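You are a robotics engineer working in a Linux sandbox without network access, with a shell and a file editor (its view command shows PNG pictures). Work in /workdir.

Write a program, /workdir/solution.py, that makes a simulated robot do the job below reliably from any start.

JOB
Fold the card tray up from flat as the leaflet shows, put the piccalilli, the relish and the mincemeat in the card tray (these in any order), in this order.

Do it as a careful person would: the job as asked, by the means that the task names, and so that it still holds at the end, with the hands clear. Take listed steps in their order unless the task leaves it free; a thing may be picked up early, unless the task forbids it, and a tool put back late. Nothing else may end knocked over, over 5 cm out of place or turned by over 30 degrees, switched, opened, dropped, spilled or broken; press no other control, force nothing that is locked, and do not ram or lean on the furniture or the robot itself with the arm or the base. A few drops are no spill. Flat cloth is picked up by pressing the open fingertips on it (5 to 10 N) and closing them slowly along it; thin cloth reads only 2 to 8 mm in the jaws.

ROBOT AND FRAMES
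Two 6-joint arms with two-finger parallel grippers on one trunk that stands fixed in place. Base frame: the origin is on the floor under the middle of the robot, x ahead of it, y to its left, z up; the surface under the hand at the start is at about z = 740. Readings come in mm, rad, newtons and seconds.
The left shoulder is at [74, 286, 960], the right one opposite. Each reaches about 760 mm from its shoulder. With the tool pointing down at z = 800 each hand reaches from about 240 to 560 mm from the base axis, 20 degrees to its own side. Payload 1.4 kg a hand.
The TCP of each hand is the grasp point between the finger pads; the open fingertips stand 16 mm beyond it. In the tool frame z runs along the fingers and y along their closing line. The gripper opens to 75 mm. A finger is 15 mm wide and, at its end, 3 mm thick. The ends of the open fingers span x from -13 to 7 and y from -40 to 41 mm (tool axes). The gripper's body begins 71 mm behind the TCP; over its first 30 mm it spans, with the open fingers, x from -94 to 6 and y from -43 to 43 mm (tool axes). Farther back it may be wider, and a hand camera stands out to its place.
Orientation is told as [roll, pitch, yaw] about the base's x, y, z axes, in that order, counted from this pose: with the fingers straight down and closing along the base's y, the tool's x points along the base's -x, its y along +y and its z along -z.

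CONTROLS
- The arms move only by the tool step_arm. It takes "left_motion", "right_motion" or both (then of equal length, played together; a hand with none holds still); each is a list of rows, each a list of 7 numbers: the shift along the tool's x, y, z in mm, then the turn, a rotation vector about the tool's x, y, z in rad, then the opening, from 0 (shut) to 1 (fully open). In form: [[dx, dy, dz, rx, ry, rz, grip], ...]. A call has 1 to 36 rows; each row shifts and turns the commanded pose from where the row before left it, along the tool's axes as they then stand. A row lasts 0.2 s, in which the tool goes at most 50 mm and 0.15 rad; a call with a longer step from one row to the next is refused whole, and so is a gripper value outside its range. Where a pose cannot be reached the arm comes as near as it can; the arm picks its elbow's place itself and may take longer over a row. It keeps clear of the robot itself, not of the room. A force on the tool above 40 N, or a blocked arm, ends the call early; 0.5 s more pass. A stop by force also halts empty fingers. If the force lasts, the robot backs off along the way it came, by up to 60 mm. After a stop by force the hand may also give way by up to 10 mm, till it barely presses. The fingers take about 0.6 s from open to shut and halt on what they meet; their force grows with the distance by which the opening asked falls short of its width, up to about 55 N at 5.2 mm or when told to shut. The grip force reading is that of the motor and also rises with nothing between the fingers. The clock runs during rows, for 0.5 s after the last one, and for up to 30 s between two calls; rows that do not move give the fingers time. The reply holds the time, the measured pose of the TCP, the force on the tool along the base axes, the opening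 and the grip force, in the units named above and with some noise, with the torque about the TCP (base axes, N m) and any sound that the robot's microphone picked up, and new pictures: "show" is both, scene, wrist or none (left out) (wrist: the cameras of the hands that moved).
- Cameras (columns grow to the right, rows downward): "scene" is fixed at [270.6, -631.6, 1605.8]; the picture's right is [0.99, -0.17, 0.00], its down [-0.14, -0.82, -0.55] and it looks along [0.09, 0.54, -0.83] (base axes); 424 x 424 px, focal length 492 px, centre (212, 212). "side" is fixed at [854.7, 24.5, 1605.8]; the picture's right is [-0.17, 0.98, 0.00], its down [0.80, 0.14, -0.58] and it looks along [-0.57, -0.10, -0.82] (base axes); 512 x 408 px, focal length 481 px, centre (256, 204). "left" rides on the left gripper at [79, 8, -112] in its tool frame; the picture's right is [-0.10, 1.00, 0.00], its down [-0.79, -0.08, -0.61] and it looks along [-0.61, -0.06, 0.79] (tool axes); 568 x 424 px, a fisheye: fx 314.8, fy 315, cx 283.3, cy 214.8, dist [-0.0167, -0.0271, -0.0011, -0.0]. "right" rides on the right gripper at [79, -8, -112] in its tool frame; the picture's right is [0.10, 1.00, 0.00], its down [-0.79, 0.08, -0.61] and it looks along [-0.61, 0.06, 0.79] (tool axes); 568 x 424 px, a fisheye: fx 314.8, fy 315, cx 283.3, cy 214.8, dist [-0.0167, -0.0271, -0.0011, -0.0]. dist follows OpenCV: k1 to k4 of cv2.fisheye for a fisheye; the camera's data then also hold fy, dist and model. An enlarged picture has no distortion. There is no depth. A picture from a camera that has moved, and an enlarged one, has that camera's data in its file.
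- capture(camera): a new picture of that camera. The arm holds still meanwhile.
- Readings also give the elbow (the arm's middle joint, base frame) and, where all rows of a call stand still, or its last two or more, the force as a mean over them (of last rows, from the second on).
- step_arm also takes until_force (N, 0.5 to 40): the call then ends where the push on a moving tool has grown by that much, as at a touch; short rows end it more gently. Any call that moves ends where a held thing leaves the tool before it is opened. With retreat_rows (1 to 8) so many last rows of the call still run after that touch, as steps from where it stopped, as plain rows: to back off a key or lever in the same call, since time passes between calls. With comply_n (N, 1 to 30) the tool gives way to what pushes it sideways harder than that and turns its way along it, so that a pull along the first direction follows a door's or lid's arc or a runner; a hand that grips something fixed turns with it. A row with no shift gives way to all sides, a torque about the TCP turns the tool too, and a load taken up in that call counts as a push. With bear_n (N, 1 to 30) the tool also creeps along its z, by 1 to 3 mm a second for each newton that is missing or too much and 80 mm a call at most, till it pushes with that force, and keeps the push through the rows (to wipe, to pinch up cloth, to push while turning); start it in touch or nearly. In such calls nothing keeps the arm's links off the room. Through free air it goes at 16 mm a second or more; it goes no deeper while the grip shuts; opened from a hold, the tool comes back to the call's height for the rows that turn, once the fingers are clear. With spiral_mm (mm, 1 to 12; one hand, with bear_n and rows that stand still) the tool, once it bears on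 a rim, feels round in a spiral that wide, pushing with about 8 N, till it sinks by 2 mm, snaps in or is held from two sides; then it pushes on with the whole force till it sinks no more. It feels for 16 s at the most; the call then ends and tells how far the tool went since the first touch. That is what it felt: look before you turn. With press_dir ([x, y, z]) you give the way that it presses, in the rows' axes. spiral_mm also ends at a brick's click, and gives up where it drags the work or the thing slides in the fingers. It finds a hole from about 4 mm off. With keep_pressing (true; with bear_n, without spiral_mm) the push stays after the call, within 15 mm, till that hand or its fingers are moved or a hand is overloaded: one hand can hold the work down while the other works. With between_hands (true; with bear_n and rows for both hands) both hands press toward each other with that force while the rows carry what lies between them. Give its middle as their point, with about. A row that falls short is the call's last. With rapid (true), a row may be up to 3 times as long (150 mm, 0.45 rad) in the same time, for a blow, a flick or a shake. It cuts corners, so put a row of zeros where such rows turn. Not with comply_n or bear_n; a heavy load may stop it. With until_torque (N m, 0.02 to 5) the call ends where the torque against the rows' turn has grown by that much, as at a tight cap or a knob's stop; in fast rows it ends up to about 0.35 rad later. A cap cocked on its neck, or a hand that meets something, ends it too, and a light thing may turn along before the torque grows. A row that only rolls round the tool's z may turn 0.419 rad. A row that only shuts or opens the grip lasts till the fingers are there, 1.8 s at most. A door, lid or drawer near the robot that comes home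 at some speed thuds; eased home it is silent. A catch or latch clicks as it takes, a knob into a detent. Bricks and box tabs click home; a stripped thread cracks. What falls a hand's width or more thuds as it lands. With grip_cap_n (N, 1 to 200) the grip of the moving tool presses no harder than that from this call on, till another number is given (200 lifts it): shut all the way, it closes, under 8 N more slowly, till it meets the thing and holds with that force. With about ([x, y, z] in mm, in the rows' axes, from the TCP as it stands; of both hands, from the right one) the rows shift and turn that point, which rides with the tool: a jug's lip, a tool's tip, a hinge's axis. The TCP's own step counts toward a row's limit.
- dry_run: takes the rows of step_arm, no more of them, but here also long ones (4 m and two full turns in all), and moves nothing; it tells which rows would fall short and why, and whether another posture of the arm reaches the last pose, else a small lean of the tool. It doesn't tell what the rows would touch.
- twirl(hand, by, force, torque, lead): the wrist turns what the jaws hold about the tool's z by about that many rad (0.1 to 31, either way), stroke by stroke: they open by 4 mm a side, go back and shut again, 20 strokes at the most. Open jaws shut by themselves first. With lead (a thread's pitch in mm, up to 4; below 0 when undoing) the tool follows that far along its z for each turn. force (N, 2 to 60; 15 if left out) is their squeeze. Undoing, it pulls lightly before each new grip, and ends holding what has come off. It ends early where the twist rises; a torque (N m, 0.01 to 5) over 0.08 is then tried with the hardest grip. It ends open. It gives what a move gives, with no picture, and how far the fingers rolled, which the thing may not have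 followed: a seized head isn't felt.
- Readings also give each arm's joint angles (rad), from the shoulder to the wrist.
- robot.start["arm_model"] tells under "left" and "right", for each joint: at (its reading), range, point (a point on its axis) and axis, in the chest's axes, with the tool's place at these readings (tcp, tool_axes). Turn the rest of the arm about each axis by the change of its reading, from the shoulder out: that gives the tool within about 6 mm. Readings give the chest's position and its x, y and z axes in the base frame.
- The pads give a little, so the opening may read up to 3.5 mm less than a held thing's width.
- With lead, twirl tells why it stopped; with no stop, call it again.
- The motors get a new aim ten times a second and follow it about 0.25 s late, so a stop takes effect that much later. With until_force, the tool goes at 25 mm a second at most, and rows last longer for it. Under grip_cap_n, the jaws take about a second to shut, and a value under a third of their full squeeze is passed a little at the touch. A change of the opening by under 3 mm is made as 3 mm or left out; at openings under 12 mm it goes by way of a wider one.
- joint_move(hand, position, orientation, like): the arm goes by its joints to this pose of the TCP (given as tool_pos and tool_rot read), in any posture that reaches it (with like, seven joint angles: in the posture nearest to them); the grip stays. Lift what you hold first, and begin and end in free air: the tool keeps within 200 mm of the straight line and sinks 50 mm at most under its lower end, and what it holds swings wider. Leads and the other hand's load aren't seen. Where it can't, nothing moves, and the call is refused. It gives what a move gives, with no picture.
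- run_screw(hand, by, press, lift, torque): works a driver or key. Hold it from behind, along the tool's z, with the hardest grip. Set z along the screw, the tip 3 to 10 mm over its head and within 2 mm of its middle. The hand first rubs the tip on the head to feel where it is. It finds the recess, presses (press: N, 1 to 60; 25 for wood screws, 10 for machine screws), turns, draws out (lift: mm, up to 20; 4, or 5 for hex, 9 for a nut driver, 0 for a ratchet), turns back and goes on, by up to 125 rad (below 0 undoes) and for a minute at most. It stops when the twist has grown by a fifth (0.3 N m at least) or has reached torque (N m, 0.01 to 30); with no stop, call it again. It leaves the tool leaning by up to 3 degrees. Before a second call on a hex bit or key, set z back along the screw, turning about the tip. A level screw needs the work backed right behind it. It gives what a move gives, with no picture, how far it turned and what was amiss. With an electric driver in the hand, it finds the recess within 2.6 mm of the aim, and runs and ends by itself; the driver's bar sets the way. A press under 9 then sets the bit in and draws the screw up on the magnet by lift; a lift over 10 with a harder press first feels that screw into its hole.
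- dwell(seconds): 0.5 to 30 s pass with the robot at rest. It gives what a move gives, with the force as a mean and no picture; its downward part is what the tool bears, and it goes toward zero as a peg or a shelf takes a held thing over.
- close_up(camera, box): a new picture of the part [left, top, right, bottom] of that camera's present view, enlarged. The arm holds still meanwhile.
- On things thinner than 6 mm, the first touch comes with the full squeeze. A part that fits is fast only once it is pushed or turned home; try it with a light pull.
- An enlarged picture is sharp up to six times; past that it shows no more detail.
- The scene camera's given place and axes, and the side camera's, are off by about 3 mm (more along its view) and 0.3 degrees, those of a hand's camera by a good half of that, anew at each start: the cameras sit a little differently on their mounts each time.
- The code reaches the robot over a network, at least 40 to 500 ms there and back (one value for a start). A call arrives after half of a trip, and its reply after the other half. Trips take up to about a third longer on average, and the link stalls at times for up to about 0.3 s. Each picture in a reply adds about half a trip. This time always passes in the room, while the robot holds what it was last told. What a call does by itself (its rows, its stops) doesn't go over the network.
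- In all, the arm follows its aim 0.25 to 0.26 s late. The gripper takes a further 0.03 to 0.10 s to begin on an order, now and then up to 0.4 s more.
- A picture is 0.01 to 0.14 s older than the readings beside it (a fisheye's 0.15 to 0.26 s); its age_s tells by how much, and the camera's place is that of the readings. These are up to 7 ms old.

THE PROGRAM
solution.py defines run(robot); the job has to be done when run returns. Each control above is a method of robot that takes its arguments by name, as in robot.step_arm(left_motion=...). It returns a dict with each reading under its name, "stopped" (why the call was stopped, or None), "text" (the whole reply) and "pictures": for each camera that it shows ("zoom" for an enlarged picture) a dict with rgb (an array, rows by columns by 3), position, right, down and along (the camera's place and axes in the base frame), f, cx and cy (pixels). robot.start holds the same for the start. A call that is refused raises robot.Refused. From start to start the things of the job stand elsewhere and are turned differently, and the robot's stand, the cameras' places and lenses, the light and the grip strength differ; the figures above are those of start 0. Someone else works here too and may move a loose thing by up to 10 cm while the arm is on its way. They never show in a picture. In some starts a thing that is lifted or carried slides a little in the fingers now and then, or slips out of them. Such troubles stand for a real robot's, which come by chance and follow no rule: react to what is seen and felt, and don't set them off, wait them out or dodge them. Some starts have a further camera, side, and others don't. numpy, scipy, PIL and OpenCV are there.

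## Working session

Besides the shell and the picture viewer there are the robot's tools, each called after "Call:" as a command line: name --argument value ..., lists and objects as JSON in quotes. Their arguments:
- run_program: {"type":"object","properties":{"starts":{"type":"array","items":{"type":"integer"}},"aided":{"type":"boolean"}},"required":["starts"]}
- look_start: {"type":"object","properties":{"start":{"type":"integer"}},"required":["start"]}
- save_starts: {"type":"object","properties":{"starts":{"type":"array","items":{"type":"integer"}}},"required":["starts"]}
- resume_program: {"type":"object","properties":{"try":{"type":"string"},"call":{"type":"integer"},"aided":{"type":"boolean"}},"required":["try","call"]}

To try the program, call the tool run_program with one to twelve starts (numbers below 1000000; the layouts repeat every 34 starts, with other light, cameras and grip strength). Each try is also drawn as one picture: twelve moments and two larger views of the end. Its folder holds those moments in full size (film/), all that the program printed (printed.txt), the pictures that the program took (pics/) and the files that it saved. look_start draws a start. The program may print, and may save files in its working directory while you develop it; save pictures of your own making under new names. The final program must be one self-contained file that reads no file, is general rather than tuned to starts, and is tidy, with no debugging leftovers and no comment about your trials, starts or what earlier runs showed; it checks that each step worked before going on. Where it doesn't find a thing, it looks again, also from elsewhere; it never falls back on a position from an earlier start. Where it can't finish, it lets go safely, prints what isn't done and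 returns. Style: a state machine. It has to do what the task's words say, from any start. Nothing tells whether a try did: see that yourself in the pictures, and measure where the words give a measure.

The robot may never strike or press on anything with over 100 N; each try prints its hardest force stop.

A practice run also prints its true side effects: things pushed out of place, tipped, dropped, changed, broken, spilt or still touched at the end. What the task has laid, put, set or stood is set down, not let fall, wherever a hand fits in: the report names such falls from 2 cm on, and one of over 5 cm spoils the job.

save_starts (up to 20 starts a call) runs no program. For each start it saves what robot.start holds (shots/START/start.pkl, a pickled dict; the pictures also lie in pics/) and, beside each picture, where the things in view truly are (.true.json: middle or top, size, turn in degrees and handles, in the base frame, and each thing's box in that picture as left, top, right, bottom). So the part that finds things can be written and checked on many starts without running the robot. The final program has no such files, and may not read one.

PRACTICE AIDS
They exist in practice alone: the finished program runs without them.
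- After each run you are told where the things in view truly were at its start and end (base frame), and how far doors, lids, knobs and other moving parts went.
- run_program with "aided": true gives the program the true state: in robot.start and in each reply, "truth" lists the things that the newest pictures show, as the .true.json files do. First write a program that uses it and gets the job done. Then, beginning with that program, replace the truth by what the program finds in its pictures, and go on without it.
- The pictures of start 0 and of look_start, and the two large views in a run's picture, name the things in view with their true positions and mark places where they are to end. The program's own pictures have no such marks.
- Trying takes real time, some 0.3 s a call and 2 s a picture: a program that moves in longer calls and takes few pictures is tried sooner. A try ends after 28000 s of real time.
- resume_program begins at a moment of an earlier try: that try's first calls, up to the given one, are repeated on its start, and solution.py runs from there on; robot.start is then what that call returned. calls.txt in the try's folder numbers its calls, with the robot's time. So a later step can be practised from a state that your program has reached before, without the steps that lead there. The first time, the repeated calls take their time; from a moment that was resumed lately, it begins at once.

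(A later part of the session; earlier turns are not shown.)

```bash
cd /workdir && cut -c1-200 $(ls -d runs/*|tail -1)/log.txt
```

```text
@274 t719 lift_end 1
   fit 386,-14,-10.0 W 83 85 E 83 92 92 87 L 44 -34 82 R -2 2 52 0.91
@288 t0 roll_end 1
   #306 step_arm  heard: click, click
offset true-believed [[-0.1  0.7 -0.4]
 [-0.4  0.2  0. ]]
sum {1: array([0., 0., 0.]), -1: array([0., 0., 0.])}
   #317 step_arm stopped in row 12 (left hand): the force on the tool passed its limit at 40 N (the readings are from after the
   stop 1 P0-cmd [ 4.6 -4.8 28.1] P1-P0 [ 0.1 -0.2  0.5]
   stop -1 P0-cmd [-18.3   1.5   9.9] P1-P0 [0.1 0.  0. ]
stopped in row 12 (left hand): the force on the tool passed its limit at 40 N (the readings are from after the stop); the commanded pose is now the measured one
offset true-believed [[-3.8  0.6 -6.7]
 [ 0.3  0.2 -1.5]] {1: array([ 0.1, -0.2,  0.5]), -1: array([0.1, 0. , 0. ])}
   #327 step_arm stopped in row 12 (left hand): the force on the tool passed its limit at 40 N (the readings are from after the
   stop 1 P0-cmd [ 4.7 -4.6 28.2] P1-P0 [ 0.3  0.  -0.1]
   stop -1 P0-cmd [-24.9  -9.    9.9] P1-P0 [ 1.8  0.  -0.4]
stopped in row 12 (left hand): the force on the tool passed its limit at 40 N (the readings are from after the stop); the commanded pose is now the measured one
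offset true-believed [[-3.   0.9 -8.5]
 [ 0.4 -0.1 -0.8]] {1: array([ 0.3,  0. , -0.1]), -1: array([ 1.8,  0. , -0.4])}
end #335 t867 clicks 2
```

```bash
cd /workdir; wc -l src/*.py dev/*.py
```

```text
   108 src/10_head.py
   141 src/20_arm.py
   245 src/30_motion.py
   129 src/40_tray.py
   319 src/50_vision.py
   271 src/60_folding.py
   191 src/70_moving.py
   320 src/90_job.py
     1 dev/cal16.py
     1 dev/cal2.py
    23 dev/e1.py
    18 dev/e10.py
    20 dev/e11.py
    18 dev/e12.py
    35 dev/e13.py
    41 dev/e14.py
    43 dev/e15.py
    25 dev/e16.py
    44 dev/e17.py
    34 dev/e18.py
    37 dev/e19.py
    20 dev/e2.py
    24 dev/e20.py
    25 dev/e21.py
    29 dev/e22.py
    21 dev/e23.py
    24 dev/e24.py
    20 dev/e25.py
    34 dev/e26.py
    18 dev/e27.py
     3 dev/e28.py
    16 dev/e29.py
    17 dev/e3.py
     6 dev/e30.py
    12 dev/e31.py
    33 dev/e32.py
     5 dev/e33.py
     3 dev/e34.py
     3 dev/e35.py
     3 dev/e36.py
    12 dev/e37.py
     2 dev/e38.py
    10 dev/e39.py
    18 dev/e4.py
     4 dev/e40.py
     5 dev/e41.py
     9 dev/e42.py
     6 dev/e43.py
     3 dev/e44.py
     7 dev/e45.py
     8 dev/e46.py
    19 dev/e5.py
    23 dev/e6.py
    23 dev/e7.py
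    26 dev/e8.py
    11 dev/e9.py
    99 dev/hook.py
    16 dev/k1.py
    41 dev/k10.py
    55 dev/k11.py
    19 dev/k12.py
    21 dev/k2.py
    17 dev/k3.py
    23 dev/k4.py
    33 dev/k5.py
    32 dev/k6.py
    15 dev/k7.py
    21 dev/k8.py
    31 dev/k9.py
   106 dev/lib.py
   123 dev/lib2.py
   146 dev/lib3.py
   156 dev/lib4.py
   272 dev/old_folding.py
    14 dev/survey0.py
    45 dev/vis.py
    27 dev/x1.py
    22 dev/x2.py
    23 dev/x3.py
    29 dev/x4.py
  3952 total
```

```bash
cd /workdir; cat src/10_head.py src/20_arm.py src/30_motion.py
```

```text
"""Folds a card tray up from its flat blank and stands three jars in it.

The hand cameras find the blank, whose known outline also calibrates the arms.
A state machine then looks at the tray, picks the next step from what it sees,
does that step and looks again.

Lengths are in mm, forces in N and angles in degrees, except joint angles (rad).
The tray's frame has its origin on the table under the middle of the base, x across
the tray away from the robot, y along it to the left and z up.  A long wall is
named by the sign of x (`side`), an end by the sign of y (`end`).
"""
import collections
import itertools
import re
from dataclasses import astuple, dataclass, field, replace

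import cv2
import numpy as np
from scipy import ndimage
from scipy.optimize import least_squares
from scipy.spatial.transform import Rotation

TABLE = 740.0
SIGNS = (1, -1)
HANDS = {1: "left", -1: "right"}


class Trouble(Exception):
    """A step cannot go on; the state machine lets go, looks and decides anew."""


# ---------------------------------------------------------------------- geometry

def vec(*values):
    return np.array(values, float)


def from_rotvec(v):
    return cv2.Rodrigues(np.asarray(v, float))[0]


def to_rotvec(matrix):
    return Rotation.from_matrix(matrix).as_rotvec()


def cos_sin(degrees):
    return vec(np.cos(np.radians(degrees)), np.sin(np.radians(degrees)))


def rot_x(degrees):
    c, s = cos_sin(degrees)
    return np.array([[1, 0, 0], [0, c, -s], [0, s, c]])


def rot_y(degrees):
    c, s = cos_sin(degrees)
    return np.array([[c, 0, s], [0, 1, 0], [-s, 0, c]])


def rot_z(degrees):
    c, s = cos_sin(degrees)
    return np.array([[c, -s, 0], [s, c, 0], [0, 0, 1]])


def tan(degrees):
    return np.tan(np.radians(degrees))


def norm(v):
    return np.linalg.norm(v, axis=-1)


def segment_gaps(a0, a1, b0, b1):
    """Distances between the segments a0-a1 and b0-b1."""
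    u, v, w = a1 - a0, b1 - b0, a0 - b0
    uu, uv, vv, uw, vw = ((p * q).sum(-1) for p, q in ((u, u), (u, v), (v, v), (u, w), (v, w)))
    s = np.clip((uv * vw - vv * uw) / (uu * vv - uv * uv + 1e-6), 0, 1)
    t = np.clip((uv * s + vw) / (vv + 1e-9), 0, 1)
    s = np.clip((uv * t - uw) / (uu + 1e-9), 0, 1)
    return norm(w + s[..., None] * u - t[..., None] * v)


@dataclass(frozen=True)
class Frame:
    """A frame that lies on the table, turned by `yaw` from the base frame."""
    x: float = 0.0
    y: float = 0.0
    yaw: float = 0.0

    @property
    def origin(self):
        return vec(self.x, self.y, TABLE)

    @property
    def axes(self):
        return rot_z(self.yaw)

    def to_base(self, points):
        return np.asarray(points, float) @ self.axes.T + self.origin

    def from_base(self, points):
        return (np.asarray(points, float) - self.origin) @ self.axes

    def toward(self, other, part):
        here, there = (vec(f.x, f.y, f.yaw) for f in (self, other))
        return Frame(*(here + (there - here) * part))


# -------------------------------------------------------------------------- arms

DOWN = np.diag([-1.0, 1.0, -1.0])       # fingers down, closing along y, camera toward the robot
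TIP = vec(0, 0, 16)                     # between the fingertips, in the tool frame
FULL = 75.0                             # widest opening
JOINT_LOW = vec(-2.58, -1.536, 0.035, -1.536, -1.536, -2.059)
JOINT_HIGH = vec(2.58, 2.059, 3.054, 1.536, 1.536, 2.059)
UPPER_ARM, FOREARM, WRIST, HAND = 264.0, vec(-60, 0, 245), 74.0, vec(44, 0, 166.3)
SERVO_STIFFNESS = vec(300, 380, 330, 10, 11, 8) * 1e3         # N mm / rad, seen by the motors
LINK_STIFFNESS = vec(1200, 1200, 1200, 100, 100, 100) * 1e3   # N mm / rad, not seen by them
JOINT_FRICTION = vec(1.5, 2, 1.5, 0.15, 0.15, 0.1) * 1e3      # N mm
PLATFORM_FRONT, PLATFORM_TOP = 161.0, 870.0                   # the arms keep out of this block

# Capsules round the arm: link, one end, other end, radius.
CAPSULES = np.array([
    [0, 0, 0, 0, 3, -3, 264, 48], [1, -42, 5, -30, -72, -2, 9, 86],
    [1, -63, -4, 59, -43, 2, 244, 29], [1, -67, -1, 244, -58, 2, 258, 46],
    [2, -73, 1, 51, -75, 1, 81, 30], [2, 0, 3, 1, -40, -14, 59, 16],
    [3, -53, 13, -202, -41, -6, -140, 26], [3, -99, -40, -81, -89, 45, -71, 11],
    [3, -18, -45, -79, -15, 49, -86, 10], [3, -100, 0, -56, -2, 7, 3, 9],
    [3, -16, -10, -48, 16, 6, -1, 8], [3, 10, 1, -112, 92, 2, -123, 10]], float)

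# Balls round the hand: x, y, z, radius.  A finger's y counts from its pad.
FINGER_BALLS = np.array([
    [1, 3, 12, 5], [1, 4, -8, 6], [-1, 8, -30, 9], [-4, 12, -52, 13], [-14, 3, -3, 5],
    [-28, 3, -16, 5], [-42, 4, -28, 6], [-62, 5, -44, 7], [-85, 6, -58, 8]], float)
BODY_BALLS = np.array([
    [-20, 30, -92, 24], [-20, -30, -92, 24], [-72, 30, -92, 24], [-72, -30, -92, 24],
    [-44, 0, -150, 40], [35, 0, -125, 14], [84, 0, -122, 22]], float)


def across(sign):
    """Fingers down and closing along x, with the camera toward that hand's own side."""
    return rot_z(-90 * sign) @ DOWN


def links(q, sign):
    """Origin and axes of the upper arm, the forearm, the wrist and the tool."""
    q = np.degrees(q)
    swing = rot_z(q[0])
    upper, fore, wrist = (swing @ rot_y(a) for a in np.cumsum(q[1:4]))
    tool = wrist @ rot_x(q[4]) @ rot_z(q[5])
    shoulder = vec(60, 300 * sign, 960) + 20 * swing[:, 0]
    elbow = shoulder + UPPER_ARM * upper[:, 2]
    pitch = elbow + fore @ FOREARM
    tcp = pitch + WRIST * wrist[:, 2] + tool @ HAND
    return (shoulder, upper), (elbow, fore), (pitch, wrist), (tcp, tool)


def forward(q, sign):
    return links(q, sign)[3]


def inverse(position, axes, sign):
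    """Joint angles for a pose of the tool, and the mm of reach that are left there."""
    w = position - axes @ HAND - vec(60, 300 * sign, 960)
    swing = np.arctan2(w[1], w[0])
    m = rot_z(-np.degrees(swing)) @ axes
    pitch = np.arctan2(m[0, 2], m[2, 2]) % (2 * np.pi)
    out = np.hypot(w[0], w[1]) - 20 - WRIST * np.sin(pitch)
    up = w[2] - WRIST * np.cos(pitch)
    span, fore, crook = np.hypot(out, up), norm(FOREARM), np.arctan2(-FOREARM[0], FOREARM[2])
    elbow = np.arccos(np.clip((span**2 - UPPER_ARM**2 - fore**2) / (2 * UPPER_ARM * fore), -1, 1))
    lift = np.arctan2(out, up) - np.arctan2(fore * np.sin(elbow), UPPER_ARM + fore * np.cos(elbow))
    q = vec(swing, lift, elbow + crook, pitch - lift - elbow - crook,
            np.arcsin(np.clip(-m[1, 2], -1, 1)), np.arctan2(m[1, 0], m[1, 1]))
    return q, UPPER_ARM + fore - span


def jacobian(q, sign):
    (shoulder, upper), (elbow, _), (pitch, wrist), (tcp, tool) = links(q, sign)
    yaw = pitch + WRIST * wrist[:, 2]
    points = np.array([vec(60, 300 * sign, 0), shoulder, elbow, pitch, yaw, yaw])
    axes = np.array([vec(0, 0, 1), upper[:, 1], upper[:, 1], upper[:, 1], wrist[:, 0], tool[:, 2]])
    return np.vstack([np.cross(axes, tcp - points).T, axes.T])


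def capsule_ends(q, sign):
    frames = links(q, sign)
    origins = np.array([frames[int(k)][0] for k in CAPSULES[:, 0]])
    axes = np.array([frames[int(k)][1] for k in CAPSULES[:, 0]])
    return [origins + np.einsum("cij,cj->ci", axes, CAPSULES[:, k:k + 3]) for k in (1, 4)]


def gap_between_arms(q_left, q_right):
    (a0, a1), (b0, b1) = capsule_ends(q_left, 1), capsule_ends(q_right, -1)
    gaps = segment_gaps(a0[:, None], a1[:, None], b0[None], b1[None])
    return (gaps - CAPSULES[:, 7][:, None] - CAPSULES[:, 7][None]).min()


def gap_to_platform(q, sign):
    a, b = (ends[3:] for ends in capsule_ends(q, sign))
    p = a + (b - a) * np.linspace(0, 1, 6)[:, None, None]
    gaps = np.hypot(np.maximum(p[..., 0] - PLATFORM_FRONT + 25, 0),
                    np.maximum(p[..., 2] - PLATFORM_TOP + 25, 0))
    return (gaps - CAPSULES[3:, 7] - 25).min()


def hand_balls(position, axes, opening):
    """Centres and radii of the balls round a hand whose TCP is at `position`."""
    finger = FINGER_BALLS + vec(0, opening / 2, 0, 0)
    balls = np.vstack([finger, finger * vec(1, -1, 1, 1), BODY_BALLS])
    return position + balls[:, :3] @ axes.T, balls[:, 3]


def read_pose(reply, sign):
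    hand = HANDS[sign]
    turn = Rotation.from_euler("xyz", reply[hand + "_tool_rot"]).as_matrix()
    return vec(*reply[hand + "_tool_pos"]), turn @ DOWN


@dataclass
class Calibration:
    """How an arm truly differs from its readings."""
    sign: int
    values: np.ndarray = field(default_factory=lambda: np.zeros(15))
    tip_lift: float = 0.0

    # Likely size of the values: joint zeros, shift of the base, shift and turn of the camera.
    SPREAD = vec(.015, .02, .02, .08, .04, .03, 20, 10, 10, 2, 2, 3, .004, .004, .004)

    def true_pose(self, q):
        position, axes = forward(q + self.values[:6], self.sign)
        return position + self.values[6:9] + vec(0, 0, self.tip_lift), axes

    def joints(self, position, axes):
        """The joint readings at a true pose, and the mm of reach that are left."""
        q, spare = inverse(position - self.values[6:9] - vec(0, 0, self.tip_lift), axes, self.sign)
        return q - self.values[:6], spare

    def camera(self, q):
        """Place of the hand's camera, and its right, down and along as columns."""
        position, axes = self.true_pose(q)
        s = self.sign
        mount = Rotation.from_matrix([[-0.0975 * s, -0.7867, -0.6096],
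                                      [0.9952, -0.077 * s, -0.0597 * s],
                                      [0, -0.6125, 0.7904]]).as_matrix()
        place = position - vec(0, 0, self.tip_lift) + axes @ (vec(79, 8 * s, -112) + self.values[9:12])
        return place, axes @ from_rotvec(self.values[12:15]) @ mount


# ------------------------------------------------------------------------ motion

@dataclass
class Way:
    """A waypoint: the tool point `tip` is at `at`, with the tool's axes `axes`.

    The joints are soft, so a force or torque that the tip is to exert is turned
    into a command that lies beyond the pose.  What is None stays as it was,
    except that a waypoint without `force` and `torque` exerts none.
    """
    at: tuple = None
    axes: np.ndarray = None
    opening: float = None
    rows: int = 1
    tip: np.ndarray = None
    force: tuple = None
    torque: tuple = None
    keep: bool = False


def wait(rows=2, opening=None):
    """Rows in which the pose and the push stay as they are."""
    return Way(opening=opening, rows=rows, keep=True)


@dataclass
class Aim:
    """What an arm is told in one row: true pose, push, opening, and the pose to command."""
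    position: np.ndarray
    axes: np.ndarray
    wrench: np.ndarray
    opening: float
    tip: np.ndarray
    command: tuple = None


class Arms:
    """Moves both arms along waypoints that are given in a frame on the table."""

    def __init__(self, robot):
        self.robot = robot
        self.reply = robot.start
        self.frame = Frame()
        self.calibration = {s: Calibration(s) for s in SIGNS}
        self.aim = {}
        self.clicks = 0
        self.exact = False
        self.surroundings = None
        for sign in SIGNS:
            self.take_command(sign, read_pose(self.reply, sign), self.width(sign))

    # ---- readings

    def width(self, sign):
        return min(FULL, self.reply[HANDS[sign] + "_width"])

    def grip_force(self, sign):
        return self.reply[HANDS[sign] + "_grip_force"]

    def joints(self, sign):
        return inverse(*read_pose(self.reply, sign), sign)[0]

    def motor_torques(self, sign):
        hand = HANDS[sign]
        wrench = np.r_[self.reply[hand + "_wrist_force"], 1e3 * vec(*self.reply[hand + "_wrist_torque"])]
        return -jacobian(self.joints(sign), sign).T @ wrench

    def force(self, sign):
        """The force that the tip exerts, in the frame's axes."""
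        jac = jacobian(self.joints(sign), sign)
        lever = read_pose(self.reply, sign)[1] @ self.aim[sign].tip
        per_newton = jac[:3].T + jac[3:].T @ np.cross(lever, np.eye(3)).T
        force = np.linalg.lstsq(per_newton / JOINT_FRICTION[:, None],
                                self.motor_torques(sign) / JOINT_FRICTION, rcond=None)[0]
        return force @ self.frame.axes

    def where(self, sign, tip=None):
        """Where a tool point truly is, in the frame; the last waypoint's tip by default."""
        q = self.joints(sign) - self.motor_torques(sign) / LINK_STIFFNESS
        position, axes = self.calibration[sign].true_pose(q)
        return self.frame.from_base(position + axes @ (self.aim[sign].tip if tip is None else tip))

    # ---- planning

    def take_command(self, sign, command, opening):
        """Go on from a commanded pose, with no push."""
        position, axes = self.calibration[sign].true_pose(inverse(*command, sign)[0])
        self.aim[sign] = Aim(position, axes, np.zeros(6), opening, TIP, command)

    def recalibrated(self):
        for sign, aim in list(self.aim.items()):
            self.take_command(sign, aim.command, aim.opening)

    def resolve(self, way, last):
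        """The aim at the end of a waypoint."""
        tip = last.tip if way.keep else TIP if way.tip is None else way.tip
        axes = last.axes if way.axes is None else self.frame.axes @ way.axes
        point = last.position + last.axes @ tip if way.at is None else self.frame.to_base(way.at)
        wrench = last.wrench
        if not way.keep:
            force, torque = (self.frame.axes @ vec(*(v or (0, 0, 0))) for v in (way.force, way.torque))
            wrench = np.r_[force, np.cross(axes @ tip, force) + torque]
        opening = last.opening if way.opening is None else way.opening
        return Aim(point - axes @ tip, axes, wrench, opening, tip)

    def commanded_joints(self, sign, aim):
        """Joint angles to command for an aim, and the room (about mm) left to their limits."""
        q, spare = self.calibration[sign].joints(aim.position, aim.axes)
        if aim.wrench.any():
            q = q + jacobian(q, sign).T @ aim.wrench * (1 / SERVO_STIFFNESS + 1 / LINK_STIFFNESS)
        return q, min(3 * spare + 6, 200 * (q - JOINT_LOW).min(), 200 * (JOINT_HIGH - q).min())

    def room(self, sign, ways):
        """The least room that an arm has at these waypoints: to its limits, the platform and the surroundings."""
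        aim, least = self.aim[sign], np.inf
        for way in ways:
            aim = self.resolve(way, aim)
            q, room = self.commanded_joints(sign, aim)
            least = min(least, room, gap_to_platform(q, sign))
            if self.surroundings:
                centres, radii = hand_balls(aim.position, aim.axes, aim.opening)
                least = min(least, (self.surroundings.clearance(centres) - radii).min() - 10)
        return least

    def roomiest(self, options, build, enough=14):
        """The first option whose waypoints {hand: ways} have enough room, else the roomiest."""
        best, most = None, -np.inf
        for option in options:
            room = min(self.room(sign, ways) for sign, ways in build(option).items())
            if room >= enough:
                return option
            if room > most:
                best, most = option, room
        return best

    def interpolate(self, sign, ways):
        """One aim for each row."""
        last, aims = self.aim[sign], []
        for way in ways:
            end = self.resolve(way, last)
            start, stop = (a.position + a.axes @ end.tip for a in (last, end))
            turn = to_rotvec(last.axes.T @ end.axes)
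            command = forward(self.commanded_joints(sign, end)[0], sign)
            rows = int(np.ceil(max(way.rows, norm(command[0] - last.command[0]) / 30, norm(stop - start) / 30,
                                   norm(to_rotvec(last.command[1].T @ command[1])) / 0.11)))
            for part in np.arange(1, rows + 1) / rows:
                axes = last.axes @ from_rotvec(turn * part)
                aim = Aim(start + (stop - start) * part - axes @ end.tip, axes,
                          last.wrench + (end.wrench - last.wrench) * part,
                          last.opening + (end.opening - last.opening) * part, end.tip)
                q, room = self.commanded_joints(sign, aim)
                if room < -12:
                    raise Trouble(f"a pose is out of the {HANDS[sign]} arm's reach")
                aim.command = forward(np.clip(q, JOINT_LOW + 0.01, JOINT_HIGH - 0.01), sign)
                aims.append(aim)
            last = aims[-1]
        return aims

    def as_rows(self, sign, aims):
        (position, axes), rows = self.aim[sign].command, []
        for aim in aims:
            shift, turn = (aim.command[0] - position) @ axes, to_rotvec(axes.T @ aim.command[1])
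            shift, turn = shift / max(1, norm(shift) / 49), turn / max(1, norm(turn) / 0.149)
            position, axes = position + axes @ shift, axes @ from_rotvec(turn)
            aim.command = position, axes
            rows.append([*map(float, shift), *map(float, turn), float(np.clip(aim.opening / FULL, 0, 1))])
        return rows

    # ---- moving

    def note(self, reply):
        self.reply = reply
        for heard in re.findall(r"heard: (.*)", reply["text"]):
            self.clicks += heard.count("click")

    def resync(self):
        """A stop resets the commanded poses to about where the arms are."""
        self.dwell(0.5)
        self.exact = False
        for sign in SIGNS:
            self.take_command(sign, read_pose(self.reply, sign), self.aim[sign].opening)

    def make_exact(self):
        """In free air, give the commanded poses outright, so that they are known again after a stop."""
        for sign in () if self.exact else SIGNS:
            position, axes = self.aim[sign].command
            turn = Rotation.from_matrix(axes @ DOWN).as_euler("xyz")
            self.note(self.robot.joint_move(hand=HANDS[sign], position=position.tolist(), orientation=turn.tolist()))
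        self.exact = True

    def dwell(self, seconds):
        self.note(self.robot.dwell(seconds=seconds))

    def move(self, ways, carrying=False):
        """Play the waypoints {hand: ways} together.

        The robot stops where a grip slackens.  On card that is part of the work and
        the rest is played; when `carrying` it raises Trouble, as does any other stop.
        """
        plan = {sign: self.interpolate(sign, w) for sign, w in ways.items()}
        length = max(map(len, plan.values()))
        for sign in SIGNS:
            aims = plan.setdefault(sign, [self.aim[sign]])
            aims += aims[-1:] * (length - len(aims))
        done = 0
        while done < length:
            batch = {sign: [replace(a) for a in aims[done:done + 36]] for sign, aims in plan.items()}
            rows = {HANDS[sign] + "_motion": self.as_rows(sign, aims) for sign, aims in batch.items()}
            try:
                self.note(self.robot.step_arm(**rows))
            except self.robot.Refused as refusal:
                raise Trouble(f"a move was refused: {refusal}") from refusal
            stopped, fell_short = self.reply["stopped"], "out of reach" in self.reply["text"]
            row = re.search(r"row (\d+)", stopped or "")
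            played = min(int(row[1]) if row else 36, length - done)
            for sign, aims in batch.items():
                self.aim[sign] = aims[played - 1]
            done += played
            if stopped or fell_short:
                self.resync()
                if fell_short or carrying or "left the tool" not in stopped:
                    raise Trouble(stopped or "a move fell short")

    def land(self, ways, push=9):
        """Set fingertips down {hand: way} by a move straight down; gives where they came to rest."""
        depth = dict.fromkeys(ways, 9)

        def at(sign, height, rows):
            return replace(ways[sign], at=vec(*ways[sign].at) + vec(0, 0, height), rows=rows)

        self.move({s: [at(s, 35, 1), at(s, 10, 2), at(s, -depth[s], 4), wait()] for s in ways})
        for _ in range(4):
            loose = [s for s in ways if -self.force(s)[2] < push]
            if not loose:
                break
            for sign in loose:
                depth[sign] += 3
            self.move({s: [at(s, -depth[s], 2), wait(1)] for s in loose})
        return {sign: self.where(sign) for sign in ways}

    def picture(self, sign):
        picture = self.robot.capture(camera=HANDS[sign])["pictures"][HANDS[sign]]
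        return View(picture, self.joints(sign), self.calibration[sign])
```

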